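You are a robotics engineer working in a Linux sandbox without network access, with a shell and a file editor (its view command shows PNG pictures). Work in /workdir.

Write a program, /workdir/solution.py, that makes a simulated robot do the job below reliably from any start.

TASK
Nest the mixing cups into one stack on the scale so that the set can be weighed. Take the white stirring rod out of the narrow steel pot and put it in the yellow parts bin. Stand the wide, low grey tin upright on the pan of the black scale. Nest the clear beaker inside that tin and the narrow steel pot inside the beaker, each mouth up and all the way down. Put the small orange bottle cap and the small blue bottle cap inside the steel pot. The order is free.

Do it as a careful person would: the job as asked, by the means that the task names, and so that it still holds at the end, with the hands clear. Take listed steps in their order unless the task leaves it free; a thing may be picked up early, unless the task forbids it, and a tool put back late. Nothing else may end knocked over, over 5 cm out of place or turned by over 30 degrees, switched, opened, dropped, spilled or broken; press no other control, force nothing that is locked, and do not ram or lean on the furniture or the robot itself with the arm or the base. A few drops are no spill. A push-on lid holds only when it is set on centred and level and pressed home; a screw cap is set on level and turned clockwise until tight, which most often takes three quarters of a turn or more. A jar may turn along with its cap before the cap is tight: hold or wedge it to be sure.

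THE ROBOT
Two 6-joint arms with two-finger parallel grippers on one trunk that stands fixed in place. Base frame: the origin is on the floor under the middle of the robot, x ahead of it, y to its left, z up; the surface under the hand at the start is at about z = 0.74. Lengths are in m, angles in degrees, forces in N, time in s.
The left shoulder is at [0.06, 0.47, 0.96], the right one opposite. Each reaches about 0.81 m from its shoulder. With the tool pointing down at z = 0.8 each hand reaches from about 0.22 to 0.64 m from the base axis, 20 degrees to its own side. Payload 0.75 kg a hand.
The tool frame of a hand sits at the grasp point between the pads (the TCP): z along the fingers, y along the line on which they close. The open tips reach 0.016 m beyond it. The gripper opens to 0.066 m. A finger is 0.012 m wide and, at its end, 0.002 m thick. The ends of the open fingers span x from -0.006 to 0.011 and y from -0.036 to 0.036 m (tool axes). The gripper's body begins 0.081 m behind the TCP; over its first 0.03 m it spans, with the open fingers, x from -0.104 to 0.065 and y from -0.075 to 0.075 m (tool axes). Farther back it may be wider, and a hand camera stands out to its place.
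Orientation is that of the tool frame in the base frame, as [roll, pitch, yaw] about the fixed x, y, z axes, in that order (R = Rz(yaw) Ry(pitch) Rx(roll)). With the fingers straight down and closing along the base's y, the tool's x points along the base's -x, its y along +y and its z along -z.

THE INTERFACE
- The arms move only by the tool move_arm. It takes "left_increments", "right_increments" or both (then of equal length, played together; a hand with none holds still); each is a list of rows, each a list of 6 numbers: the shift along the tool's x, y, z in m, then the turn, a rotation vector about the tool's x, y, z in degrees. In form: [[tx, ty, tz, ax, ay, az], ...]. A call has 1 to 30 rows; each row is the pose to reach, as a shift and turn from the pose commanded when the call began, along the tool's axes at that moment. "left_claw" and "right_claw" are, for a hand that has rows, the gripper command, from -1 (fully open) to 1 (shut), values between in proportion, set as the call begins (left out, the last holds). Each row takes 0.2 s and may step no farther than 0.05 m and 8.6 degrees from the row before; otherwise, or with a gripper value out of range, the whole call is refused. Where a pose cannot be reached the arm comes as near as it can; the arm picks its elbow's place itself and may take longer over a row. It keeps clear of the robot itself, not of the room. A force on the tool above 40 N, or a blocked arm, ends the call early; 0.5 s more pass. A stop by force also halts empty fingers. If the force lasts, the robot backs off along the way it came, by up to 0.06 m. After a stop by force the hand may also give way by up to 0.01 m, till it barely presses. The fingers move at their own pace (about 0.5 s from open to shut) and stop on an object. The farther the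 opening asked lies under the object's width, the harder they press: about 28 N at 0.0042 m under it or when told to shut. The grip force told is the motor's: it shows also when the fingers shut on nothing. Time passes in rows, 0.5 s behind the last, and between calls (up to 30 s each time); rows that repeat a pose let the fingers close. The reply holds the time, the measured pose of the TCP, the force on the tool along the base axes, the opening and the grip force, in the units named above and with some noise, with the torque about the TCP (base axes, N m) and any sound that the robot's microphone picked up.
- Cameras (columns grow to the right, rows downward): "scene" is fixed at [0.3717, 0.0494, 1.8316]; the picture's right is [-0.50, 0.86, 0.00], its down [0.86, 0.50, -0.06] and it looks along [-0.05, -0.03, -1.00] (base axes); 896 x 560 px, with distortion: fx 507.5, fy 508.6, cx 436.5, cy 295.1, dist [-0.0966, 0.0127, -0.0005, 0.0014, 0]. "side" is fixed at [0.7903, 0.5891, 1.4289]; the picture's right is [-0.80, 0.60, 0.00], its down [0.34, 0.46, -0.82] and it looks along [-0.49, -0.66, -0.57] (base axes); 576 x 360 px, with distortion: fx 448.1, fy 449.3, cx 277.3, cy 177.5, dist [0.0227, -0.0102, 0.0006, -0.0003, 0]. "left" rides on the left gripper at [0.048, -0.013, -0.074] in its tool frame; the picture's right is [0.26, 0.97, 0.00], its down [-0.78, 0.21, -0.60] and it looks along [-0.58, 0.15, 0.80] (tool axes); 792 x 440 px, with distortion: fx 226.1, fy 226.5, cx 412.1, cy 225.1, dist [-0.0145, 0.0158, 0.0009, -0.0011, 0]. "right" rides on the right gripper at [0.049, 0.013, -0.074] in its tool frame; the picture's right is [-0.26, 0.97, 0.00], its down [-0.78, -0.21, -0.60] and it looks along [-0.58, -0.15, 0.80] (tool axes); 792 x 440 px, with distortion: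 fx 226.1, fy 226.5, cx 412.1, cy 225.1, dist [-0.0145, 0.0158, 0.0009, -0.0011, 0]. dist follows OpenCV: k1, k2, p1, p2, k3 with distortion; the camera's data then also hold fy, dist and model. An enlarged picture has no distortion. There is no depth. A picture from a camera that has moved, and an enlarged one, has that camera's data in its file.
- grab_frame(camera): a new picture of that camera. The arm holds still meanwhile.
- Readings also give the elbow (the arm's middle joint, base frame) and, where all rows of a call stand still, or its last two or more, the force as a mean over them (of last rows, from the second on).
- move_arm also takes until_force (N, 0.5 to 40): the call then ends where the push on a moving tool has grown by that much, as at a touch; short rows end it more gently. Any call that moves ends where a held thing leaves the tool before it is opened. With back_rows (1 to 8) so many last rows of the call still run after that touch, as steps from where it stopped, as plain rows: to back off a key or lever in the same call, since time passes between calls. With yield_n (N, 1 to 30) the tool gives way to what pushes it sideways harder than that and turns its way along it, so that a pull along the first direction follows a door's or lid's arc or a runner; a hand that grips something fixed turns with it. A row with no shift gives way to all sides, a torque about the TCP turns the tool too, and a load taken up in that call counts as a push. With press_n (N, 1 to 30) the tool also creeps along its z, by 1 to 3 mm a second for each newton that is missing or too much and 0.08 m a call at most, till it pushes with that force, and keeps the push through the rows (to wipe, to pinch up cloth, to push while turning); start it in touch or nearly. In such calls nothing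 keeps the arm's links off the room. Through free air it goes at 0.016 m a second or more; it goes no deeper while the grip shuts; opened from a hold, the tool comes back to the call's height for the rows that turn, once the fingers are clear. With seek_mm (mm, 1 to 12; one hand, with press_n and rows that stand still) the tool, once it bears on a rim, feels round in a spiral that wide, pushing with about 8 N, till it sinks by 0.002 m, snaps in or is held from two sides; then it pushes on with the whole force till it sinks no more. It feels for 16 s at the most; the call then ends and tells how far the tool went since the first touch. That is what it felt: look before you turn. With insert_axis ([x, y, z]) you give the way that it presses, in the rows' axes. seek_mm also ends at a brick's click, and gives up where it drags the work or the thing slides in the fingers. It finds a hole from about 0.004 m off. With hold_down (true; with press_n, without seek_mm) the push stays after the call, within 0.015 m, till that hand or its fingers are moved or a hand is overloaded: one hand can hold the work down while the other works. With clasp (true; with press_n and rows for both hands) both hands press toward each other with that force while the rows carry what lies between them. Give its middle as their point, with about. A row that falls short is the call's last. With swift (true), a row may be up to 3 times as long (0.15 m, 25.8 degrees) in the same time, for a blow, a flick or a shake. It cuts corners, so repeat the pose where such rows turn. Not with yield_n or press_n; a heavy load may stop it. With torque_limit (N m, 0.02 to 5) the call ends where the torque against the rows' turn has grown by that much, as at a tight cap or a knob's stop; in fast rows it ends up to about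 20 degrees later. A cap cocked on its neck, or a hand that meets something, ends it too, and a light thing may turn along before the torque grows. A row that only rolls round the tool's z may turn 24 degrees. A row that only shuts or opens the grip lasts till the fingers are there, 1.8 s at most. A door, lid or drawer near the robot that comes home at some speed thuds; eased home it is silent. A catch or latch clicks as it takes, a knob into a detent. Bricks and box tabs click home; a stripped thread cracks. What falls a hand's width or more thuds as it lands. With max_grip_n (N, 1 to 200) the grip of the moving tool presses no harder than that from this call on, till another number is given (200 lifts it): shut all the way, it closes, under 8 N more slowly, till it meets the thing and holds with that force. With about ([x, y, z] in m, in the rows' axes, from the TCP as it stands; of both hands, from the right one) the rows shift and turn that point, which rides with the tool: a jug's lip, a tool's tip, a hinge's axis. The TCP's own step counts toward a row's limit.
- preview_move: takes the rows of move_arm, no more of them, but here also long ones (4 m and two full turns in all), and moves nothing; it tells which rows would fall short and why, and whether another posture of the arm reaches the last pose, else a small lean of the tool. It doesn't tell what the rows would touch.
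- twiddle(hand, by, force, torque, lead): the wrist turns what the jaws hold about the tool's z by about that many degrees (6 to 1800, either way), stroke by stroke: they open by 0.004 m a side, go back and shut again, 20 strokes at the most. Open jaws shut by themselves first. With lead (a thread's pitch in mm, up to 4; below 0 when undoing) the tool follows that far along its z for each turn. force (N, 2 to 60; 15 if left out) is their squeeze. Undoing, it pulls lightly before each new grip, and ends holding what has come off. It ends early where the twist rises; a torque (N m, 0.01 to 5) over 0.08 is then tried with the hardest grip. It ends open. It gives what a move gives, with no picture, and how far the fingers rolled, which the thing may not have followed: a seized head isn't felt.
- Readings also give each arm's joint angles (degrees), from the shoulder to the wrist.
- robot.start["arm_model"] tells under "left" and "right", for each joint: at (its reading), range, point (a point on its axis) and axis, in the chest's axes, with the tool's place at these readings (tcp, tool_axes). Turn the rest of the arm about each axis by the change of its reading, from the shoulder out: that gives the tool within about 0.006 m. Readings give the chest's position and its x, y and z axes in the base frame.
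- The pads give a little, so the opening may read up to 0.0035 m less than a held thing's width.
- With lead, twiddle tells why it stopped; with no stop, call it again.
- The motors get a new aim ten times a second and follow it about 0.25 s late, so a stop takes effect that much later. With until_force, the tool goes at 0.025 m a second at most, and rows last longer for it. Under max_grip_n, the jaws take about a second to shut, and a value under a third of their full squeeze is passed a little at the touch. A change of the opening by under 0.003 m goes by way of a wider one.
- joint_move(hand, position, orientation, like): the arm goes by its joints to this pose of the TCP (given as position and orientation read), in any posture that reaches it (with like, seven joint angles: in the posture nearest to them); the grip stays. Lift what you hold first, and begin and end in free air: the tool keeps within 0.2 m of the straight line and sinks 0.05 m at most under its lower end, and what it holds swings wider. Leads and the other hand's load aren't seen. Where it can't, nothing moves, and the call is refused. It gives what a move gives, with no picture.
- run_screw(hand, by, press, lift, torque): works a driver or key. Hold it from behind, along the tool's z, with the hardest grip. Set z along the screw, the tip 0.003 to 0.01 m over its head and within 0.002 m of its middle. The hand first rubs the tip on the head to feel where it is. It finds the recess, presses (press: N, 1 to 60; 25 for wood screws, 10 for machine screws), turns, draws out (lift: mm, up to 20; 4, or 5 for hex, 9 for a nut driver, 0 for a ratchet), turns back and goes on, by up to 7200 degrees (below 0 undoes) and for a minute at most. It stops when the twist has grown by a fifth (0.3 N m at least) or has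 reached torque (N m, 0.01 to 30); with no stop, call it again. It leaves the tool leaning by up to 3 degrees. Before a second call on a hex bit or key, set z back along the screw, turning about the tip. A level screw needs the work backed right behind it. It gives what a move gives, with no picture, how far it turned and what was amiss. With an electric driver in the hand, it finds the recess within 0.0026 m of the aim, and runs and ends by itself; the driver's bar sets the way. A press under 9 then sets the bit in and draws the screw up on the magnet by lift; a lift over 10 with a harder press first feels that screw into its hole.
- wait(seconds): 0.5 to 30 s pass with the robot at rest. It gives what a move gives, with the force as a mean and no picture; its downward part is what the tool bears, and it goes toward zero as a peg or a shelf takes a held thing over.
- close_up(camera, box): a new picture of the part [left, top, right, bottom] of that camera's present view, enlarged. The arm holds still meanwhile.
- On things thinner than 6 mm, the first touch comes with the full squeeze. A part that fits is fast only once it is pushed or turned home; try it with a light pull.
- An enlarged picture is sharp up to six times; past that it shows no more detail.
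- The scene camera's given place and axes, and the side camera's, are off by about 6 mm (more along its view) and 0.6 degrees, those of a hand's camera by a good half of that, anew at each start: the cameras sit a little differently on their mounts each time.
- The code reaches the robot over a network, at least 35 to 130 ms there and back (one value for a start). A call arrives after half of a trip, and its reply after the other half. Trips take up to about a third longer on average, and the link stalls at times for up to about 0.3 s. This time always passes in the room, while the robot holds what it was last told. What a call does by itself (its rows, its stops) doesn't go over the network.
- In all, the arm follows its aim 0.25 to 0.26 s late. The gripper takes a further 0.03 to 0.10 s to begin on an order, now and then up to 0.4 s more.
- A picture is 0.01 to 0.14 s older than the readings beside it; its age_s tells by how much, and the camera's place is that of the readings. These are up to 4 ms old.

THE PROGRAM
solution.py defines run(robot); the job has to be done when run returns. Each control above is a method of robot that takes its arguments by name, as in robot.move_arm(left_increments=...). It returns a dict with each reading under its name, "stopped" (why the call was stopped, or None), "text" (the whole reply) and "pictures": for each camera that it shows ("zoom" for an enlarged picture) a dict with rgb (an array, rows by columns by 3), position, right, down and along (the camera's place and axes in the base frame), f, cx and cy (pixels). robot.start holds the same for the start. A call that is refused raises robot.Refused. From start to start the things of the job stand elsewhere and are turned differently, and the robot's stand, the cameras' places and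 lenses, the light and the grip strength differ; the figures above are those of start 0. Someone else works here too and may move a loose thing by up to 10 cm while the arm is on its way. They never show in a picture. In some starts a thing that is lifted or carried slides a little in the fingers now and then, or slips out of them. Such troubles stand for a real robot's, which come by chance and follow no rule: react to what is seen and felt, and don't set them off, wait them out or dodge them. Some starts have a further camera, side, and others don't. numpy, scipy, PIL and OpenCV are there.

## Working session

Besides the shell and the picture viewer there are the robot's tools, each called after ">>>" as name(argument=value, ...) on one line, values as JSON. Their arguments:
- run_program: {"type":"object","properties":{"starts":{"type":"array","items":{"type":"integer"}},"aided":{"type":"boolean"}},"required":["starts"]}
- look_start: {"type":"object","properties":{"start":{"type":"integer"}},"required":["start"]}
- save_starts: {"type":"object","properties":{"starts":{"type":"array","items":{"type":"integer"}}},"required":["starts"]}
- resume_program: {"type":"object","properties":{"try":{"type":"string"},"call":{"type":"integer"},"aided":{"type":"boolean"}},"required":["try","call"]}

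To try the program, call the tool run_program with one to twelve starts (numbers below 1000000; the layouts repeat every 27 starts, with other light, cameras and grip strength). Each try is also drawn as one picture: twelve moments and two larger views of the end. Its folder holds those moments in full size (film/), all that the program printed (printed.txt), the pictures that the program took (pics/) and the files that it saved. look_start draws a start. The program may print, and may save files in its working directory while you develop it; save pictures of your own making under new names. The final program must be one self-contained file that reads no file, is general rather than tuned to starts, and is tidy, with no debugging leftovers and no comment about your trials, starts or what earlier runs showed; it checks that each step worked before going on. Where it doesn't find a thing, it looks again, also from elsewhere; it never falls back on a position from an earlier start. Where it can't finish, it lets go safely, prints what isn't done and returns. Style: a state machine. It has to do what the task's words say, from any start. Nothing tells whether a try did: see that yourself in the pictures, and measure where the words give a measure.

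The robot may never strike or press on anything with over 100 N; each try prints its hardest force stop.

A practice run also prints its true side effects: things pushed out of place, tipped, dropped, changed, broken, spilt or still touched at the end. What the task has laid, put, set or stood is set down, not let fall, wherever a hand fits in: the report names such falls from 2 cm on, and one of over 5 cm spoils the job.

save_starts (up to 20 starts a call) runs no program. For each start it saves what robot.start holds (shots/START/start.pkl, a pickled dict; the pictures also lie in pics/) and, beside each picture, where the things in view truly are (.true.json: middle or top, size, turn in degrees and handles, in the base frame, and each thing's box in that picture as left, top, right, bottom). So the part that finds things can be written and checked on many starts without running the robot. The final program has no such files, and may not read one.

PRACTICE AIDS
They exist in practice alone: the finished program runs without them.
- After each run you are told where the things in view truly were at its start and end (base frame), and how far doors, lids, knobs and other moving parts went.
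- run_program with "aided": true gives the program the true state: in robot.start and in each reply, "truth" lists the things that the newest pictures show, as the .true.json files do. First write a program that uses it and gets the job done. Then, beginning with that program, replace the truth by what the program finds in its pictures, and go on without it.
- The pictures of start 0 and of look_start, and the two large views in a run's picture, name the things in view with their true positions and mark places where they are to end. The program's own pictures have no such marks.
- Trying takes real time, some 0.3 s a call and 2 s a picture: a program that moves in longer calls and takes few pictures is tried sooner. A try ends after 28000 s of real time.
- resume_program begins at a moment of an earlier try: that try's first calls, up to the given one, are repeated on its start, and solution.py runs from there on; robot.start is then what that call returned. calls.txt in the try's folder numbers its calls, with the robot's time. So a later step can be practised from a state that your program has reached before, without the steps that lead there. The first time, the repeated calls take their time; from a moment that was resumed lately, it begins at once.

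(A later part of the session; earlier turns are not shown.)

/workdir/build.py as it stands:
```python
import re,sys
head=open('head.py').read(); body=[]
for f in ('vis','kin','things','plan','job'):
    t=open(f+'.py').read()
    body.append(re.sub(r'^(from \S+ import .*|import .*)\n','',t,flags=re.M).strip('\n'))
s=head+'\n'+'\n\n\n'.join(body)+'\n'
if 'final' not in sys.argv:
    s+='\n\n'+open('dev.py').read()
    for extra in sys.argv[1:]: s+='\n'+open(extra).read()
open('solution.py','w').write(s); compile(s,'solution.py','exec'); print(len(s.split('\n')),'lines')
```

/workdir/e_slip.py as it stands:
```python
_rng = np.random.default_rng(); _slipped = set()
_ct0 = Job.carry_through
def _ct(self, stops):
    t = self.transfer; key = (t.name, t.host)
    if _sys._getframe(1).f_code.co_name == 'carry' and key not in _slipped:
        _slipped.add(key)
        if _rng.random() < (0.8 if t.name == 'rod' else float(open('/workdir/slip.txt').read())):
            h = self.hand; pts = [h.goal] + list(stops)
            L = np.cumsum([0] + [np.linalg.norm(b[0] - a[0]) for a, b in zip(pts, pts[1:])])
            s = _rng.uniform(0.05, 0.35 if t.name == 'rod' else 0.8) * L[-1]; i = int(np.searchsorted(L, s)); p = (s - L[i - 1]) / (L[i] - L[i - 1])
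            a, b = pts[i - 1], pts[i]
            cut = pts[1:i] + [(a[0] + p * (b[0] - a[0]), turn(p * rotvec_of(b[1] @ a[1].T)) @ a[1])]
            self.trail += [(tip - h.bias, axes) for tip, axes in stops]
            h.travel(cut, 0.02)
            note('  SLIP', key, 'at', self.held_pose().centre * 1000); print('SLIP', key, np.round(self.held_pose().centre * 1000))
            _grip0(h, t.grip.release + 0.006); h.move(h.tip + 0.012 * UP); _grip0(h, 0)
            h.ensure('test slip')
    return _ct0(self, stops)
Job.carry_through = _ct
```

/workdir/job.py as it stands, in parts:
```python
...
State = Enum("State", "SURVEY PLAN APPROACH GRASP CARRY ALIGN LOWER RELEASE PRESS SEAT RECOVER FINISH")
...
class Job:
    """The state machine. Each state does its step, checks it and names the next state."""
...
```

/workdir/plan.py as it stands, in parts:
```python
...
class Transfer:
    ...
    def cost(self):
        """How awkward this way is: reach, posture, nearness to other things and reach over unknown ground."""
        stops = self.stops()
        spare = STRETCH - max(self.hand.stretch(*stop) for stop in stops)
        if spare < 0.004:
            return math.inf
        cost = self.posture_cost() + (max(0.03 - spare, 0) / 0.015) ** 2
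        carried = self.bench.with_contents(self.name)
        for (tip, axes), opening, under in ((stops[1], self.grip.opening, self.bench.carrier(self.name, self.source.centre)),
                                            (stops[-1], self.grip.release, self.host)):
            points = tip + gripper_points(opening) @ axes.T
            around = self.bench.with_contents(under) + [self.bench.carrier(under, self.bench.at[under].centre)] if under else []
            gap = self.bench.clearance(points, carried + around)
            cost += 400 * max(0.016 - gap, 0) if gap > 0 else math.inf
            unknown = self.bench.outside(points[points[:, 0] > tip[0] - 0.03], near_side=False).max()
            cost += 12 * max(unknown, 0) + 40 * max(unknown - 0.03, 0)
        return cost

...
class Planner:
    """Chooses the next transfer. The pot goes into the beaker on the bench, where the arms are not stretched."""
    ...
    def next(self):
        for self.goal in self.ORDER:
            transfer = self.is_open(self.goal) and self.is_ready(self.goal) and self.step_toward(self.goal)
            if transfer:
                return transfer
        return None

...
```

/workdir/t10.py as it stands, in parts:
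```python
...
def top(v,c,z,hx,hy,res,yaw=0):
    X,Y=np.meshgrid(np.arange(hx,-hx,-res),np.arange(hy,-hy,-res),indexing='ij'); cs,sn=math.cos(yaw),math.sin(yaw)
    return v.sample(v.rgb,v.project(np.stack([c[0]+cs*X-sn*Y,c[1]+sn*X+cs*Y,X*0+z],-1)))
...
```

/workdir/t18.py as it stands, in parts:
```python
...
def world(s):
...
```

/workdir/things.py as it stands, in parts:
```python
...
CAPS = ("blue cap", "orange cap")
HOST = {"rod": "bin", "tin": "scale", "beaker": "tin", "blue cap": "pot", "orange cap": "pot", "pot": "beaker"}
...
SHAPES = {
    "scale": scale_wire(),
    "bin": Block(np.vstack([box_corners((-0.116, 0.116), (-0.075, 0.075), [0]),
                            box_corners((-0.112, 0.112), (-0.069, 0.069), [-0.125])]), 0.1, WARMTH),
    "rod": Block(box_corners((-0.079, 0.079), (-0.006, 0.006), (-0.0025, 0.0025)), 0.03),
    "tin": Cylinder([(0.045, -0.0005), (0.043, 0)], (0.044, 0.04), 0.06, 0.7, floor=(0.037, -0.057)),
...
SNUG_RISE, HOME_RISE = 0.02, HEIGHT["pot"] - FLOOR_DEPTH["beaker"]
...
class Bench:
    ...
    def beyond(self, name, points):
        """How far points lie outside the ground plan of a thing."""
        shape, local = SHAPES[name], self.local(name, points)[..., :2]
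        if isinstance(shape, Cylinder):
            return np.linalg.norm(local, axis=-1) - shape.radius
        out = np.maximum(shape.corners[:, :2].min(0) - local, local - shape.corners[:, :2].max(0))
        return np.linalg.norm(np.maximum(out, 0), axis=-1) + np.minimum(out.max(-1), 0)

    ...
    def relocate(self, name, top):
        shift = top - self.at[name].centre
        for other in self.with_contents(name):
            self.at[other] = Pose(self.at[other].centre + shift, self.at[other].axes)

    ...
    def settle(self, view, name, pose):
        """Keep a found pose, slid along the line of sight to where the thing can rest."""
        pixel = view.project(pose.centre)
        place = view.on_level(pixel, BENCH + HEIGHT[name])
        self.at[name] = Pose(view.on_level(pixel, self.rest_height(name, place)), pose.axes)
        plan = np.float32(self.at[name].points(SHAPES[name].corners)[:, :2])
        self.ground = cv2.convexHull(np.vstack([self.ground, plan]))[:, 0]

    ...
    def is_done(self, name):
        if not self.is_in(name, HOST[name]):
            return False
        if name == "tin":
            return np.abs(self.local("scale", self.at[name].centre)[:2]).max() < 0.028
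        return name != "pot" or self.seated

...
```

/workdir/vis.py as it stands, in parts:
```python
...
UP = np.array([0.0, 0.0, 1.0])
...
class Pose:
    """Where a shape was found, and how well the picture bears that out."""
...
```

```bash
cd /workdir && sed -i 's/if gap > 0 else math.inf/if gap > -0.004 else math.inf/' plan.py && python - <<'E'
import re,glob,numpy as np
for d in sorted(glob.glob('runs/03[4-8]_*')):
    last=None; pend=None
    for l in open(d+'/log.txt'):
        if l.startswith('  AT'):
            A={m[0].strip():np.array(m[1].split(),float) for m in re.findall(r'([a-z ]+) \[([-\d. ]+)\]',l[5:])}
            if pend and pend in A: print(d[5:],pend,last[pend][:2],'->',A[pend][:2],'%.0f'%np.linalg.norm(A[pend]-last[pend]),{k:int(np.linalg.norm((v-A[pend])[:2])) for k,v in A.items() if k!=pend and np.linalg.norm((v-A[pend])[:2])<170})
            last=A; pend=None
        m=re.match(r'  XX Setback the (.*) (is not where|seems to have)',l)
        if m and m[1]!='rod': pend=m[1]
E
cat > t42.py <<'E'
from t18 import *
rng=np.random.default_rng(int(sys.argv[1]))
for k in range(int(sys.argv[2])):
    s=int(rng.integers(27)); B,hands=world(s); name=rng.choice(['tin','beaker','tin','beaker','blue cap','orange cap','pot'])
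    while True:
        a=rng.uniform(0,2*np.pi); top=B.at[name].centre+rng.uniform(.05,.1)*np.array([math.cos(a),math.sin(a),0])
        gaps=[B.beyond(o,top)-SHAPES[name].radius for o in B.at if o not in (name,'rod')]
        if min(gaps)>0.008 and top[0]>B.ground[:,0].min()+SHAPES[name].radius-.01 and top[1]>-.42: break
    B.relocate(name,top); B.settle(hands[0].link.lens['scene'],name,B.at[name])
    P=Planner(B,hands); o='%2d %s %s g%.0f:'%(s,name,np.round(top[:2],2),min(gaps)*1000); t0=time.time()
    for i in range(14):
        t=P.next()
        if not t: break
        if isinstance(t,Push): o+=' | push'; B.seated=True; B.rise=HOME_RISE
        elif t.name=='rod':
            o+=' rod %s c%.1f'%(t.hand.name[0],t.cost()); B.at['rod']=Pose(B.at['bin'].centre-.1185*UP,B.at['bin'].axes)
        else:
            o+=' | %s%s %s%d %.1f'%(t.name[:3],'' if t.host else '>',t.hand.name[0],t.tilt,t.cost())
            B.relocate(t.name,t.target-(.06*UP if t.name in CAPS and t.host else 0))
    print(o,[n for n in HOST if not B.is_done(n)] or '',flush=True)
E
(timeout 280 python t42.py 1 28 > v/p1.txt 2>&1 & timeout 280 python t42.py 2 28 > v/p2.txt 2>&1; wait); cat v/p1.txt v/p2.txt | cut -c1-230
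```

```text
034_start137 beaker [ 540. -181.] -> [ 489. -165.] 53 {'scale': 138, 'tin': 140}
034_start157 tin [ 388. -282.] -> [ 298. -256.] 94 {'blue cap': 140}
035_start186 tin [ 395. -228.] -> [ 424. -313.] 90 {'beaker': 135}
036_start169 beaker [ 548. -156.] -> [ 574. -218.] 67 {}
037_start190 beaker [ 441. -233.] -> [ 449. -155.] 78 {'tin': 168}
037_start199 tin [ 412. -302.] -> [ 497. -289.] 86 {'beaker': 116}
037_start210 tin [ 354. -156.] -> [ 403. -140.] 52 {'beaker': 127, 'blue cap': 108}
037_start211 tin [ 364. -301.] -> [ 294. -310.] 71 {}
038_start189 tin [ 313. -219.] -> [ 367. -293.] 92 {'beaker': 152}
12 beaker [ 0.57 -0.26] g66: rod l c2.1 | tin r18 0.7 | blu l30 3.9 | ora l10 0.1 | bea> r12 0.9 | pot l12 0.0 | push | bea r22 1.3 
22 pot [0.37 0.06] g11: rod l c2.0 | tin r14 0.4 | blu r18 0.6 | ora r18 0.6 | bea> r12 0.3 | pot r18 0.4 | push | bea r20 0.7 
17 beaker [ 0.6  -0.21] g23: rod l c0.8 | tin r18 0.7 | blu l28 3.5 | ora l12 0.0 | bea> r16 1.1 | pot l12 0.0 | push | bea r22 1.1 
22 beaker [ 0.48 -0.23] g39: rod l c2.0 | tin r14 0.4 | blu l28 2.8 | ora l12 0.1 | pot r28 2.9 | push | bea r20 0.7 
 3 tin [ 0.41 -0.16] g19: rod l c2.8 | tin r32 4.6 | blu l24 1.5 | ora l10 0.1 | bea> r12 1.1 | pot l12 0.0 | push | bea r36 6.7 
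 3 pot [0.45 0.25] g22: rod l c2.9 | tin r30 5.4 | blu l24 1.5 | ora l12 0.0 | bea> r12 1.1 | pot l12 0.0 | push | bea r36 6.7 
11 beaker [ 0.54 -0.35] g109: rod l c1.4 | tin r12 0.2 | blu r16 0.2 | ora r16 0.2 | bea> r16 0.7 | pot r14 0.1 | push | bea r12 0.1 
12 orange cap [0.4  0.07] g8: rod l c2.1 | tin r18 0.7 | blu l30 3.9 | ora l6 6.3 | bea> r12 0.7 | pot l12 0.0 | push | bea r22 1.3 
 1 blue cap [ 0.34 -0.1 ] g39: rod l c1.5 | tin r28 4.2 | blu l22 1.5 | ora l10 0.1 | bea> r12 0.5 | pot l12 0.0 | push | bea l28 2.8 
14 orange cap [0.35 0.14] g20: rod l c0.3 | tin r30 4.4 | blu l16 0.2 | ora> r32 7.3 | ora l16 0.2 | bea> r12 0.6 | pot l12 0.0 | push | bea l26 2.7 
 5 orange cap [0.27 0.17] g18: rod l c0.4 | tin r28 3.9 | blu l12 0.0 | ora> r32 4.7 | ora l12 0.0 | bea> r10 0.4 | pot l12 0.0 | push | bea l18 0.4 
18 blue cap [ 0.31 -0.25] g28: rod l c2.0 | tin r12 0.2 | blu r18 0.4 | ora l4 0.3 | bea> r14 1.1 | pot l12 0.0 | push | bea r12 0.0 
24 beaker [ 0.48 -0.24] g10: rod l c2.1 | tin r28 3.7 | blu l28 2.9 | ora l10 0.5 | bea> r12 0.7 | pot l12 0.0 | push | bea r32 5.0 
24 tin [ 0.43 -0.31] g41: rod l c2.1 | tin r28 3.4 | blu l28 2.9 | ora l10 0.5 | bea> r12 0.7 | pot l12 0.0 | push | bea r32 5.0 
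 1 blue cap [0.35 0.05] g11: rod l c1.5 | tin r28 4.2 | blu l14 3.5 | ora l10 0.1 | bea> r12 0.5 | pot l12 0.0 | push | bea l28 2.8 
 8 tin [ 0.43 -0.31] g62: rod l c0.8 | tin r22 1.5 | blu> r12 0.7 | blu l22 1.5 | ora l10 0.1 | bea> r12 1.0 | pot l12 0.0 | push | bea r26 2.4 
 3 tin [ 0.46 -0.17] g22: rod l c2.8 | tin r32 4.6 | blu l24 1.5 | ora l10 0.1 | bea> r12 1.1 | pot l12 0.0 | push | bea r36 6.7 
13 tin [ 0.32 -0.27] g101: rod l c2.2 | tin r18 0.6 | blu l22 1.2 | ora l10 0.1 | bea> r12 0.5 | pot l12 0.0 | push | bea r24 1.5 
16 tin [ 0.36 -0.17] g56: rod l c0.3 | tin> r12 0.7 | tin l20 0.7 | blu l20 0.7 | ora l12 2.1 | bea> r12 0.4 | pot l12 0.0 | push | bea l22 1.3 
 2 beaker [ 0.47 -0.16] g9: rod l c0.4 | tin r20 1.3 | blu l20 0.7 | ora l12 0.6 | bea> r12 0.7 | pot l12 0.0 | push | bea r26 2.1 
 3 tin [ 0.44 -0.17] g24: rod l c2.8 | tin r32 4.6 | blu l24 1.5 | ora l10 0.1 | bea> r12 1.1 | pot l12 0.0 | push | bea r36 6.7 
 4 tin [ 0.34 -0.28] g9: rod l c0.4 | tin r28 3.5 | blu l12 0.0 | ora l10 0.1 | bea> r12 0.2 | pot l14 0.1 | push | bea l28 3.4 
19 blue cap [ 0.29 -0.11] g42: rod l c0.3 | tin r24 2.0 | blu l20 0.6 | ora l12 0.0 | bea> r12 0.8 | pot l12 0.0 | push | bea l22 1.0 
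24 orange cap [ 0.38 -0.04] g26: rod l c2.1 | tin r28 3.7 | blu l28 2.9 | ora l14 0.1 | bea> r12 0.9 | pot l12 0.0 | push | bea r32 5.0 
23 blue cap [ 0.27 -0.03] g61: rod l c2.1 | tin r20 1.3 | blu l12 0.0 | ora l10 0.1 | bea> r12 0.3 | pot l12 0.0 | push | bea r24 2.1 
19 beaker [ 0.56 -0.12] g18: rod l c0.3 | tin r24 2.0 | blu l12 0.0 | ora l12 0.0 | bea> r18 1.5 | pot l12 0.0 | push | bea l22 1.0 
16 pot [0.33 0.33] g37: rod l c0.6 | tin> r12 0.8 | tin l20 0.7 | blu l0 1.4 | ora l10 3.0 | bea> r12 0.1 | pot l6 0.6 | push | bea l22 1.3 
23 beaker [ 0.49 -0.21] g73: rod l c2.1 | tin r20 1.3 | blu l16 0.2 | ora l10 0.1 | bea> r12 0.2 | pot l12 0.0 | push | bea r24 2.1 
22 beaker [ 0.49 -0.22] g32: rod l c2.0 | tin r14 0.4 | blu l28 2.8 | ora l12 0.1 | pot r28 2.9 | push | bea r20 0.7 
12 tin [ 0.39 -0.25] g44: rod l c2.1 | tin r18 0.4 | blu l30 3.9 | ora l10 0.1 | bea> r12 0.7 | pot l12 0.0 | push | bea r22 1.3 
15 beaker [ 0.56 -0.32] g105: rod l c0.8 | tin r12 0.0 | blu r24 1.9 | ora l4 0.3 | bea> r16 1.3 | pot l12 0.0 | push | bea r14 0.0 
18 blue cap [ 0.35 -0.22] g13: rod l c2.0 | tin r12 0.2 | blu r18 2.0 | ora l4 0.3 | bea> r14 1.1 | pot l12 0.0 | push | bea r12 0.0 
26 tin [ 0.5  -0.35] g103: rod l c4.4 | tin r30 3.9 | blu l26 2.2 | ora l10 0.1 | bea> r12 0.7 | pot l12 0.0 | push | bea r34 5.6 
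15 blue cap [ 0.31 -0.04] g13: rod l c0.8 | tin r12 0.0 | blu l12 5.6 | ora l4 0.3 | bea> r16 1.3 | pot l12 0.0 | push | bea r14 0.0 
14 blue cap [ 0.38 -0.11] g25: rod l c0.3 | tin r30 4.4 | blu> r12 0.0 | blu l16 0.4 | ora l12 2.1 | bea> r12 0.6 | pot l12 0.0 | push | bea l26 2.7 
12 tin [ 0.42 -0.35] g69: rod l c2.1 | tin r18 0.7 | blu l30 3.9 | ora l10 0.1 | bea> r12 0.7 | pot l12 0.0 | push | bea r22 1.3 
13 pot [0.31 0.21] g123: rod l c2.4 | tin r18 0.9 | blu l22 2.9 | ora l6 1.0 | bea> r12 0.2 | pot l0 0.9 | push | bea r24 1.5 
 1 beaker [ 0.49 -0.19] g89: rod l c1.5 | tin r28 4.2 | blu l12 0.0 | ora l10 0.1 | bea> r12 0.3 | pot l12 0.0 | push | bea l28 2.8 
14 blue cap [ 0.37 -0.1 ] g24: rod l c0.3 | tin r30 4.4 | blu> r12 0.0 | blu l16 0.4 | ora l12 2.1 | bea> r12 0.6 | pot l12 0.0 | push | bea l26 2.7 
18 pot [0.33 0.14] g55: rod l c2.3 | tin r12 0.2 | blu> r12 0.0 | blu l0 1.0 | ora l0 0.9 | bea> r14 0.4 | pot l2 1.1 | push | bea r12 0.0 
21 blue cap [0.34 0.03] g12: rod l c2.1 | tin r26 3.4 | blu l14 0.9 | ora l10 0.1 | bea> r12 0.9 | pot l12 0.0 | push | bea l30 3.6 
26 beaker [ 0.5  -0.17] g14: rod l c4.4 | tin r30 3.9 | blu l26 2.2 | ora l10 0.1 | bea> r12 0.7 | pot l12 0.0 | push | bea r34 5.6 
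13 pot [0.36 0.1 ] g27: rod l c2.1 | tin r18 0.9 | blu l22 1.2 | ora r26 2.2 | bea> r12 0.7 | pot l12 0.0 | push | bea r24 1.5 
 0 tin [ 0.42 -0.23] g28: rod l c0.3 | tin r12 0.0 | blu l26 2.1 | ora l8 0.3 | bea> r12 1.0 | pot l12 0.0 | push | bea r16 0.2 
13 tin [ 0.42 -0.3 ] g51: rod l c2.2 | tin r18 0.6 | blu l22 1.2 | ora l10 0.1 | bea> r12 0.7 | pot l12 0.0 | push | bea r24 1.5 
 9 beaker [ 0.37 -0.19] g43: rod l c0.9 | tin r22 1.7 | blu l18 0.4 | ora l10 0.1 | bea> r12 0.7 | pot l12 0.0 | push | bea r26 2.7 
23 beaker [ 0.49 -0.24] g95: rod l c2.1 | tin r20 1.3 | blu l16 0.2 | ora l10 0.1 | bea> r12 0.2 | pot l12 0.0 | push | bea r24 2.1 
20 tin [ 0.35 -0.3 ] g13: rod l c0.3 | tin r20 1.0 | blu l12 0.0 | ora l12 0.0 | bea> r12 0.3 | pot l12 0.0 | push | bea l22 1.2 
 7 tin [ 0.39 -0.24] g86: rod l c0.3 | tin r30 4.5 | blu l12 0.0 | ora l10 0.1 | bea> r12 0.8 | pot l12 0.0 | push | bea l26 2.6 
22 beaker [ 0.6  -0.36] g149: rod l c2.0 | tin r14 0.4 | blu l28 2.8 | ora l12 0.1 | bea> r16 1.6 | pot l12 0.0 | push | bea r20 0.7 
 6 orange cap [ 0.36 -0.06] g11: rod l c2.1 | tin r18 1.1 | blu> r12 0.1 | blu l14 0.1 | ora l18 6.3 | bea> r16 0.7 | pot l12 0.0 | push | bea r24 1.6 
20 beaker [ 0.46 -0.33] g125: rod l c0.3 | tin r20 1.7 | blu l12 0.0 | ora l12 0.0 | bea> r12 0.6 | pot l12 0.0 | push | bea l22 1.2 
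22 pot [0.37 0.19] g45: rod l c2.1 | tin r14 0.4 | blu l28 2.8 | ora l12 0.0 | bea> r16 0.6 | pot l12 0.0 | push | bea r20 0.7 
15 tin [ 0.47 -0.28] g31: rod l c0.8 | tin r12 0.0 | blu r24 1.9 | ora l4 0.3 | bea> r16 1.3 | pot l12 0.0 | push | bea r14 0.0 
12 beaker [ 0.54 -0.29] g88: rod l c2.1 | tin r18 0.7 | blu l30 3.9 | ora l10 0.1 | bea> r12 0.8 | pot l12 0.0 | push | bea r22 1.3 
 3 pot [0.46 0.15] g25: rod l c2.8 | tin r30 5.4 | blu l24 1.5 | ora l12 0.0 | bea> r12 1.1 | pot l12 0.0 | push | bea r36 6.7 
```

```bash
cd /workdir && echo 0.0 > slip.txt && python - <<'E'
s=open('/workdir/e_slip.py').read()
s=s.replace("(0.8 if t.name == 'rod' else float(open('/workdir/slip.txt').read()))","(float(open('/workdir/slip.txt').read()) + (t.name == 'rod'))").replace("_rng.uniform(0.05, 0.35 if","_rng.uniform(0.12, 0.4 if")
open('/workdir/e_slip.py','w').write(s)
open('/workdir/e_rodonly.py','w').write('''
_pl1 = Job.plan
def _pl(self):
    return State.FINISH if self.bench.is_done('rod') or self.link.reading['t'] > 330 else _pl1(self)
Job.plan = _pl
''')
E
python build.py e_slip.py e_rodonly.py
```

```text
2050 lines
```

>>> run_program(starts=[189,198,203,213,208], aided=true)

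```text
start 189: the program ran to its end; ended at 406 s after 290 calls; force stops 5, the hardest at 43 N; side effects: resin/cap is still touched; stirrer was dropped, not set down; stirring rod was let fall 14 cm into its place; picture: runs/039_start189/film.png
truly, at the start (base frame, m): stirring rod middle [0.319, 0.101, 0.816], turned -90.0 degrees; repair kit bin middle [0.458, 0.24, 0.802], turned -1.0 degrees; scrap tin middle [0.326, -0.236, 0.77], turned -1.0 degrees; bench scale pan top [0.487, -0.07, 0.758], turned -90.0 degrees; lab beaker middle [0.52, -0.26, 0.787], turned -4.0 degrees; stirrer pot middle [0.319, 0.12, 0.78], turned -90.0 degrees; lid middle [0.299, 0.0, 0.748], turned -90.0 degrees; lid middle [0.299, -0.13, 0.748], turned -90.0 degrees; bench scale tare button middle [0.383, -0.125, 0.759], slid to -0.0 (shut 0.0, open 0.002); bench scale middle [0.469, -0.07, 0.749], turned -90.0 degrees; bore gauge middle [0.649, -0.25, 0.91], turned -90.0 degrees
truly, at the end (base frame, m): stirring rod middle [0.335, 0.055, 0.742], turned 163.0 degrees; repair kit bin middle [0.458, 0.24, 0.802], turned -1.0 degrees; scrap tin middle [0.485, -0.068, 0.788], turned -3.0 degrees; bench scale pan top [0.487, -0.07, 0.758], turned -90.0 degrees; lab beaker middle [0.52, -0.26, 0.787], turned -4.0 degrees; stirrer pot middle [0.318, 0.123, 0.78], turned -90.0 degrees; lid middle [0.003, 0.114, 0.158], turned -124.0 degrees; lid middle [0.299, -0.13, 0.748], turned -90.0 degrees; stator middle [0.5, -0.55, 0.907], turned 95.0 degrees; pad of route cards middle [0.37, 0.5, 0.745], turned -90.0 degrees; bench scale tare button middle [0.383, -0.125, 0.759], slid to -0.0 (shut 0.0, open 0.002); sponge middle [0.4, 0.65, 0.756]
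truly, parts that move: bench scale tare button slides from 0 (shut) to 2 (open) mm: -0 at the start, -0 to -0 on the way, -0 at the end; barcode scanner trigger turns from 0 (shut) to 12 (open) degrees: -0 at the start, -0 to -0 on the way, -0 at the end
SLIP ('rod', 'bin') [345. 145. 932.]
carry: the left arm stopped: test slip
grasp: the rod is not held as it should be
grasp: the rod is not held as it should be
approach: the left arm stopped: fell short
grasp: the rod is not held as it should be
grasp: the rod is not held as it should be
grasp: the rod is not held as it should be
recover: the left arm stopped: fell short
Not done: the rod is not in its place (bin); the beaker is not in its place (tin); the blue cap is not in its place (pot); the orange cap is not in its place (pot); the pot is not in its place (beaker).

start 198: the program ran to its end; ended at 54 s after 37 calls; force stops 0; side effects: stirrer was dropped, not set down; stirring rod was let fall 18 cm into its place; picture: runs/039_start198/film.png
truly, at the start (base frame, m): stirring rod middle [0.35, 0.151, 0.816], turned -90.0 degrees; repair kit bin middle [0.495, 0.214, 0.802], turned -4.0 degrees; scrap tin middle [0.378, -0.313, 0.77], turned 127.0 degrees; bench scale pan top [0.518, -0.02, 0.758], turned -90.0 degrees; lab beaker middle [0.422, -0.184, 0.787], turned 50.0 degrees; stirrer pot middle [0.35, 0.17, 0.78], turned -90.0 degrees; lid middle [0.33, 0.05, 0.748], turned -90.0 degrees; lid middle [0.33, -0.08, 0.748], turned -90.0 degrees; bench scale tare button middle [0.414, -0.075, 0.759], slid to -0.0 (shut 0.0, open 0.002); bench scale middle [0.5, -0.02, 0.749], turned -90.0 degrees; bore gauge middle [0.68, -0.2, 0.91], turned -90.0 degrees
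truly, at the end (base frame, m): stirring rod middle [0.462, 0.198, 0.75], turned 84.0 degrees; repair kit bin middle [0.495, 0.214, 0.802], turned -4.0 degrees; scrap tin middle [0.378, -0.313, 0.77], turned 127.0 degrees; bench scale pan top [0.518, -0.02, 0.758], turned -90.0 degrees; lab beaker middle [0.422, -0.184, 0.787], turned 50.0 degrees; stirrer pot middle [0.35, 0.172, 0.78], turned -90.0 degrees; lid middle [0.33, 0.05, 0.748], turned -90.0 degrees; lid middle [0.33, -0.08, 0.748], turned -90.0 degrees; stator middle [0.5, -0.55, 0.907], turned 95.0 degrees; pad of route cards middle [0.37, 0.5, 0.745], turned -90.0 degrees; sponge middle [0.4, 0.65, 0.756]
truly, parts that move: bench scale tare button slides from 0 (shut) to 2 (open) mm: -0 at the start, -0 to -0 on the way, -0 at the end; air valve turns from 0 (shut) to 90 (open) degrees: 90 at the start, 90 to 90 on the way, 90 at the end
SLIP ('rod', 'bin') [424. 165. 936.]
carry: the left arm stopped: test slip
Not done: the tin is not in its place (scale); the beaker is not in its place (tin); the blue cap is not in its place (pot); the orange cap is not in its place (pot); the pot is not in its place (beaker).

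start 203: the program ran to its end; ended at 382 s after 299 calls; force stops 0; side effects: stirrer was dropped, not set down; stirring rod was let fall 18 cm into its place; picture: runs/039_start203/film.png
truly, at the start (base frame, m): stirring rod middle [0.35, 0.191, 0.816], turned -90.0 degrees; repair kit bin middle [0.478, 0.244, 0.802], turned 176.0 degrees; scrap tin middle [0.323, -0.225, 0.77], turned -173.0 degrees; bench scale pan top [0.518, 0.02, 0.758], turned -90.0 degrees; lab beaker middle [0.457, -0.225, 0.787], turned 57.0 degrees; stirrer pot middle [0.35, 0.21, 0.78], turned -90.0 degrees; lid middle [0.33, 0.09, 0.748], turned -90.0 degrees; lid middle [0.33, -0.04, 0.748], turned -90.0 degrees; bench scale tare button middle [0.414, -0.035, 0.759], slid to -0.0 (shut 0.0, open 0.002); bench scale middle [0.5, 0.02, 0.749], turned -90.0 degrees; bore gauge middle [0.68, -0.16, 0.91], turned -90.0 degrees
truly, at the end (base frame, m): stirring rod middle [0.393, 0.227, 0.746], turned 144.0 degrees; repair kit bin middle [0.478, 0.244, 0.802], turned 176.0 degrees; scrap tin middle [0.501, 0.02, 0.788], turned -161.0 degrees; bench scale pan top [0.518, 0.02, 0.758], turned -90.0 degrees; lab beaker middle [0.457, -0.225, 0.787], turned 57.0 degrees; stirrer pot middle [0.351, 0.211, 0.78], turned -90.0 degrees; lid middle [0.33, 0.09, 0.748], turned -90.0 degrees; lid middle [0.351, 0.214, 0.752], turned -71.0 degrees; stator middle [0.5, -0.55, 0.907], turned 95.0 degrees; pad of route cards middle [0.37, 0.5, 0.745], turned -90.0 degrees; sponge middle [0.4, 0.65, 0.756]
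truly, parts that move: bench scale tare button slides from 0 (shut) to 2 (open) mm: -0 at the start, -0 to -0 on the way, -0 at the end; barcode scanner trigger turns from 0 (shut) to 12 (open) degrees: -0 at the start, -0 to -0 on the way, -0 at the end; air valve turns from 0 (shut) to 90 (open) degrees: 90 at the start, 90 to 90 on the way, 90 at the end
SLIP ('rod', 'bin') [382. 183. 931.]
carry: the left arm stopped: test slip
Not done: the rod is not in its place (bin); the beaker is not in its place (tin); the orange cap is not in its place (pot); the pot is not in its place (beaker).

start 213: the program ran to its end; ended at 345 s after 253 calls; force stops 0; side effects: repair bin was pushed out of place; stirrer was dropped, not set down; stirring rod was let fall 16 cm into its place; picture: runs/039_start213/film.png
truly, at the start (base frame, m): stirring rod middle [0.4, 0.13, 0.816], turned -90.0 degrees; repair kit bin middle [0.535, 0.218, 0.802], turned 175.0 degrees; scrap tin middle [0.388, -0.23, 0.77], turned -129.0 degrees; bench scale pan top [0.568, -0.041, 0.758], turned -90.0 degrees; lab beaker middle [0.546, -0.279, 0.787], turned 58.0 degrees; stirrer pot middle [0.4, 0.149, 0.78], turned -90.0 degrees; lid middle [0.38, 0.029, 0.748], turned -90.0 degrees; lid middle [0.38, -0.101, 0.748], turned -90.0 degrees; bench scale tare button middle [0.464, -0.096, 0.759], slid to -0.0 (shut 0.0, open 0.002); bench scale middle [0.55, -0.041, 0.749], turned -90.0 degrees; bore gauge middle [0.73, -0.221, 0.91], turned -90.0 degrees
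truly, at the end (base frame, m): stirring rod middle [0.426, 0.104, 0.746], turned -54.0 degrees; repair kit bin middle [0.599, 0.226, 0.802], turned -167.0 degrees; scrap tin middle [0.554, -0.039, 0.788], turned -124.0 degrees; bench scale pan top [0.568, -0.041, 0.758], turned -90.0 degrees; lab beaker middle [0.371, -0.018, 0.787], turned 96.0 degrees; stirrer pot middle [0.371, -0.016, 0.816], turned -111.0 degrees; lid middle [0.37, -0.012, 0.804], turned -96.0 degrees; lid middle [0.37, -0.016, 0.788], turned -92.0 degrees; pad of route cards middle [0.42, 0.45, 0.745], turned -90.0 degrees; stator middle [0.55, -0.6, 0.907], turned 95.0 degrees; sponge middle [0.45, 0.6, 0.756]
truly, parts that move: bench scale tare button slides from 0 (shut) to 2 (open) mm: -0 at the start, -0 to -0 on the way, -0 at the end; barcode scanner trigger turns from 0 (shut) to 12 (open) degrees: -0 at the start, -0 to -0 on the way, -0 at the end; air valve turns from 0 (shut) to 90 (open) degrees: 90 at the start, 90 to 90 on the way, 90 at the end; earthing finger slides from 0 (shut) to 12 (open) mm: 6 at the start, 6 to 6 on the way, 6 at the end
SLIP ('rod', 'bin') [503. 138. 933.]
carry: the left arm stopped: test slip
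Not done: the rod is not in its place (bin); the beaker is not in its place (tin); the pot is not in its place (beaker).

start 208: the program ran to its end; ended at 136 s after 90 calls; force stops 1, the hardest at 40 N; side effects: stirring rod was let fall 3 cm into its place; picture: runs/039_start208/film.png
truly, at the start (base frame, m): stirring rod middle [0.3, 0.189, 0.816], turned -90.0 degrees; repair kit bin middle [0.452, 0.285, 0.802], turned 5.0 degrees; scrap tin middle [0.409, -0.277, 0.77], turned 50.0 degrees; bench scale pan top [0.468, 0.018, 0.758], turned -90.0 degrees; lab beaker middle [0.49, -0.127, 0.787], turned 108.0 degrees; stirrer pot middle [0.3, 0.208, 0.78], turned -90.0 degrees; lid middle [0.28, 0.088, 0.748], turned -90.0 degrees; lid middle [0.28, -0.042, 0.748], turned -90.0 degrees; bench scale tare button middle [0.364, -0.037, 0.759], slid to -0.0 (shut 0.0, open 0.002); bench scale middle [0.45, 0.018, 0.749], turned -90.0 degrees; barcode scanner middle [0.64, 0.308, 0.836], turned 90.0 degrees
truly, at the end (base frame, m): stirring rod middle [0.427, 0.314, 0.746], turned 2.0 degrees; repair kit bin middle [0.452, 0.287, 0.802], turned 5.0 degrees; scrap tin middle [0.409, -0.277, 0.77], turned 50.0 degrees; bench scale pan top [0.467, 0.017, 0.758], turned -89.0 degrees; lab beaker middle [0.49, -0.127, 0.787], turned 108.0 degrees; stirrer pot middle [0.296, 0.209, 0.78], turned -88.0 degrees; lid middle [0.28, 0.088, 0.748], turned -90.0 degrees; lid middle [0.28, -0.042, 0.748], turned -90.0 degrees; stator middle [0.45, -0.5, 0.907], turned 95.0 degrees; pad of route cards middle [0.32, 0.55, 0.745], turned -90.0 degrees
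truly, parts that move: bench scale tare button slides from 0 (shut) to 2 (open) mm: -0 at the start, -0 to -0 on the way, -0 at the end; air valve turns from 0 (shut) to 90 (open) degrees: 90 at the start, 90 to 90 on the way, 90 at the end; index button slides from 0 (shut) to 4 (open) mm: -0 at the start, -0 to -0 on the way, -0 at the end
SLIP ('rod', 'bin') [325. 199. 931.]
carry: the left arm stopped: test slip
grasp: the left arm stopped: stopped in row 3 (left hand): the force on the tool passed its limit at 40 N (the readings are from after the stop); the commanded pose is now the measured one
Not done: the tin is not in its place (scale); the beaker is not in its place (tin); the blue cap is not in its place (pot); the orange cap is not in its place (pot); the pot is not in its place (beaker).
```

```bash
cd /workdir; grep -v "^   L.*\(confirm\|fit_upright\)" runs/039_start213/log.txt | cut -c1-210 | sed -n 18,80p
```

```text
CARRY #22 t=34 real 63 w 0.0039 tip [418.6  61.2 959. ] bias [ 18.  -12.9  -0.4] skew [ 0.2  1.2 -0.1]
  SLIP ('rod', 'bin') at [503.  137.5 933.4]
  !! stretch 0.536 F [-18.3, 7.2, -3.2] tip [462.  124.  973.2] goal [462.5 125.  972. ]
  !! #24 None | left joints allow a turn about the tool's z of: [40.0, -300.0] heard: thud, thud
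  XX Blocked the left arm stopped: test slip
RECOVER #26 t=42 real 72 w 0.0000 tip [464.  126.3 983.9] bias [ 18.  -12.9  -0.4] skew [ 0.2  1.2 -0.1]
SURVEY #30 t=52 real 82
   L019 #31 <genexpr> bin off [ 3.6  4.  -3.4] lean [ 0. -0.] sup 0.90 seen 1.00
   L020 #31 <genexpr> bin off [-2.4 -3.8 -0.3] lean [0. 0.] sup 0.24 seen 1.00
   L026 #39 <genexpr> rod off [-5.9 -0.3 -4.5] lean [-0. -0.] sup 0.54 seen 1.00
   L027 #39 <genexpr> rod off [ -6.1  -5.5 -14.9] lean [0.2 0.2] sup 0.78 seen 1.00
  AT scale [587. -56. 758.] bin [617. 210. 865.] tin [ 409. -244.  800.] beaker [ 567. -290.  835.] pot [419. 135. 820.] blue cap [ 401. -116.  756.] orange cap [400.  14. 756.] rod [445.  88. 742.] missing []
PLAN #39 t=52 real 110
  ==> ('tin', 'right', 0, 1) host scale tilt 28 cost 3.6 [573. -55. 818.]
APPROACH #40 t=52 real 112 w 0.0660 tip [ 287.4 -403.7 1078.6] bias [ 18.  -12.9  -0.4] skew [0. 0. 0.]
   L028 #43 fit tin off [-2.3 -2.8  1.6] lean [0.5 0.8] sup 0.93 seen 1.00
   L029 #45 fit tin off [ 0.5 -0.8 -0.7] lean [ 0.1 -0.1] sup 0.91 seen 0.89
GRASP #45 t=69 real 121 w 0.0340 tip [ 383.  -207.8  817. ] bias [ 19.2 -10.   -1.4] skew [-0.2 -0.9  0.1]
   shut #47 w 0.0041 Fg 28.8 tip [-24.3  36.2 -18.7]
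   L030 #49 measure_load tin off [ 0.7  1.5 -2.6] lean [ 2.5 -3.9] sup 0.89 seen 0.59
  load [ -3.2 -43.1 -16.3] lean [ 2.8 -3.3] w 0.0039
CARRY #49 t=74 real 129 w 0.0039 tip [ 383.2 -209.9  795.8] bias [ 19.2 -10.   -1.4] skew [-0.2 -0.9  0.1]
ALIGN #50 t=79 real 135 w 0.0039 tip [545.4 -22.9 807.6] bias [ 19.2 -10.   -1.4] skew [-0.2 -0.9  0.1]
   L031 #51 has_moved scale off [ 0.2 -0.5 -2.2] lean [ 0. -0.] sup 0.94 seen 0.52
   L032 #52 measure_load tin off [-0.3 -0.2 -0.1] lean [ 0.2 -0.4] sup 0.86 seen 0.59
  load [ -2.8 -43.  -16.4] lean [ 0.2 -0.3] w 0.0039
LOWER #52 t=79 real 141 w 0.0039 tip [545.4 -22.9 807.6] bias [ 19.2 -10.   -1.4] skew [-0.2 -0.9  0.1]
   sink #55 15.0 lag 5.7 side [-0.4  0.7] F [4.4, 5.1, 8.2] w 0.0039 EST mid [-12.9   1.8] TRUE mid [-14.   1.] tilt 0 z [0.768, 0.828] EST foot z 0.7685
RELEASE #55 t=84 real 148 w 0.0039 tip [548.3 -20.3 799.4] bias [ 19.2 -10.   -1.4] skew [-0.2 -0.9  0.1]
SURVEY #59 t=93 real 156
   L040 #68 <genexpr> rod off [-5.9 -0.2 -1.6] lean [-0. -0.] sup 0.55 seen 1.00
   L041 #68 <genexpr> rod off [ -6.1  -5.5 -14.9] lean [0.2 0.2] sup 0.78 seen 1.00
  AT scale [587. -56. 758.] bin [617. 210. 865.] tin [573. -53. 818.] beaker [ 567. -291.  835.] pot [419. 135. 820.] blue cap [ 401. -116.  756.] orange cap [400.  14. 756.] rod [445.  88. 742.] missing []
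PLAN #68 t=93 real 187
  ==> ('blue cap', 'left', 0, 0) host pot tilt 28 cost 3.2 [419.  134.8 822. ]
APPROACH #69 t=93 real 189 w 0.0200 tip [ 287.5  373.6 1081.6] bias [ 18.  -12.9  -0.4] skew [ 0.2  1.2 -0.1]
   L042 #72 fit blue cap off [-0.4  1.5 -6.4] lean [0. 0.] sup 0.80 seen 1.00
   mv [5.2 2.1 1.4] [ 3.8  4.6 -4.5] [4.4 1.5 4. ] [4.6 2.5 0.9] q [-2.  39.1  0.8]
   L043 #77 fit blue cap off [0.7 0.8 1.2] lean [0. 0.] sup 0.85 seen 1.00
GRASP #77 t=113 real 203 w 0.0559 tip [ 405.8 -116.5  770.7] bias [ 17.7 -15.2   4.7] skew [ 0.2  1.2 -0.1]
   mv [ 5.5  2.3 -0.7] [ 3.3  2.2 -2. ] [4.1 1.8 0.7] [5.  2.9 0.9] q [-2.2 36.8  0.8]
   shut #82 w 0.0343 Fg 29.3 tip [ 6.9  0.7 -8.2]
  load [-1.2 -5.5 -8.6] lean [ 0.3 -0.1] w 0.0343
CARRY #83 t=121 real 212 w 0.0343 tip [ 405.2 -115.9  760.3] bias [ 17.7 -15.2   4.7] skew [ 0.2  1.2 -0.1]
ALIGN #84 t=126 real 219 w 0.0343 tip [423.2 138.9 842.2] bias [ 17.7 -15.2   4.7] skew [ 0.2  1.2 -0.1]
   L044 #85 fit pot off [-0.   0.9  5.2] lean [0.9 0.7] sup 0.90 seen 0.66
  load [-1.2 -5.5 -8.6] lean [-1.6 -0.8] w 0.0343
LOWER #85 t=126 real 222 w 0.0343 tip [423.  137.8 837.2] bias [ 17.4 -16.4  -0.4] skew [-0.8  1.   0.5]
   sink #87 2.0 lag -0.0 side [-1.8  1.3] F [0.7, -0.8, 6.5] w 0.0343 
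   creep #98 True 0.4,1.3,21.0/-0 0.1,1.8,19.1/0 0.3,2.2,15.7/-1 -0.0,1.5,13.7/-1 0.2,1.2,11.8/-1 -0.1,1.3,9.3/-2 0.1,0.4,8.5/-1 -0.3,-0.2,6.7/-0 -0.7,-0.2,3.6/-1 -0.0,-0.7,1.8/-1 0.3,-1.0,1.5/-0 end [ 0.2 -0.9
   sink #99 4.8 lag 1.7 side [-0.  -1.7] F [0.3, -2.5, 6.0] w 0.0343 
RELEASE #99 t=144 real 244 w 0.0343 tip [425.1 134.6 815.6] bias [ 17.4 -16.4  -0.4] skew [-0.8  1.   0.5]
   peer #104 blue cap 0.90
SURVEY #106 t=155 real 254
   L051 #114 <genexpr> rod off [-8.9 -2.3 -0.7] lean [-0. -0.] sup 0.53 seen 1.00
   L052 #114 <genexpr> rod off [ -6.1  -5.5 -14.8] lean [0.2 0.2] sup 0.78 seen 1.00
  AT scale [587. -56. 758.] bin [617. 210. 865.] tin [573. -53. 818.] beaker [ 567. -291.  835.] pot [420. 136. 820.] blue cap [420. 136. 760.] orange cap [400.  14. 756.] rod [445.  88. 742.] missing []
PLAN #114 t=155 real 280
  ==> ('orange cap', 'left', 0, 0) host pot tilt 10 cost 0.1 [420.3 136.1 822. ]
APPROACH #115 t=155 real 281 w 0.0200 tip [ 287.5  377.4 1081.5] bias [ 18.2 -13.6   2.7] skew [ 0.2  1.2 -0.1]
   L053 #118 fit orange cap off [-0.7  0.7 -2.8] lean [-0.  0.] sup 0.86 seen 1.00
   mv [ 3.5  5.4 -3.3] [ 4.2  3.3 -1.8] [4.  2.2 0.4] [ 3.1  3.  -0. ] q [-1.7 49.6  1. ]
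   L054 #123 fit orange cap off [0.1 0.3 1.4] lean [0. 0.] sup 0.94 seen 1.00
```

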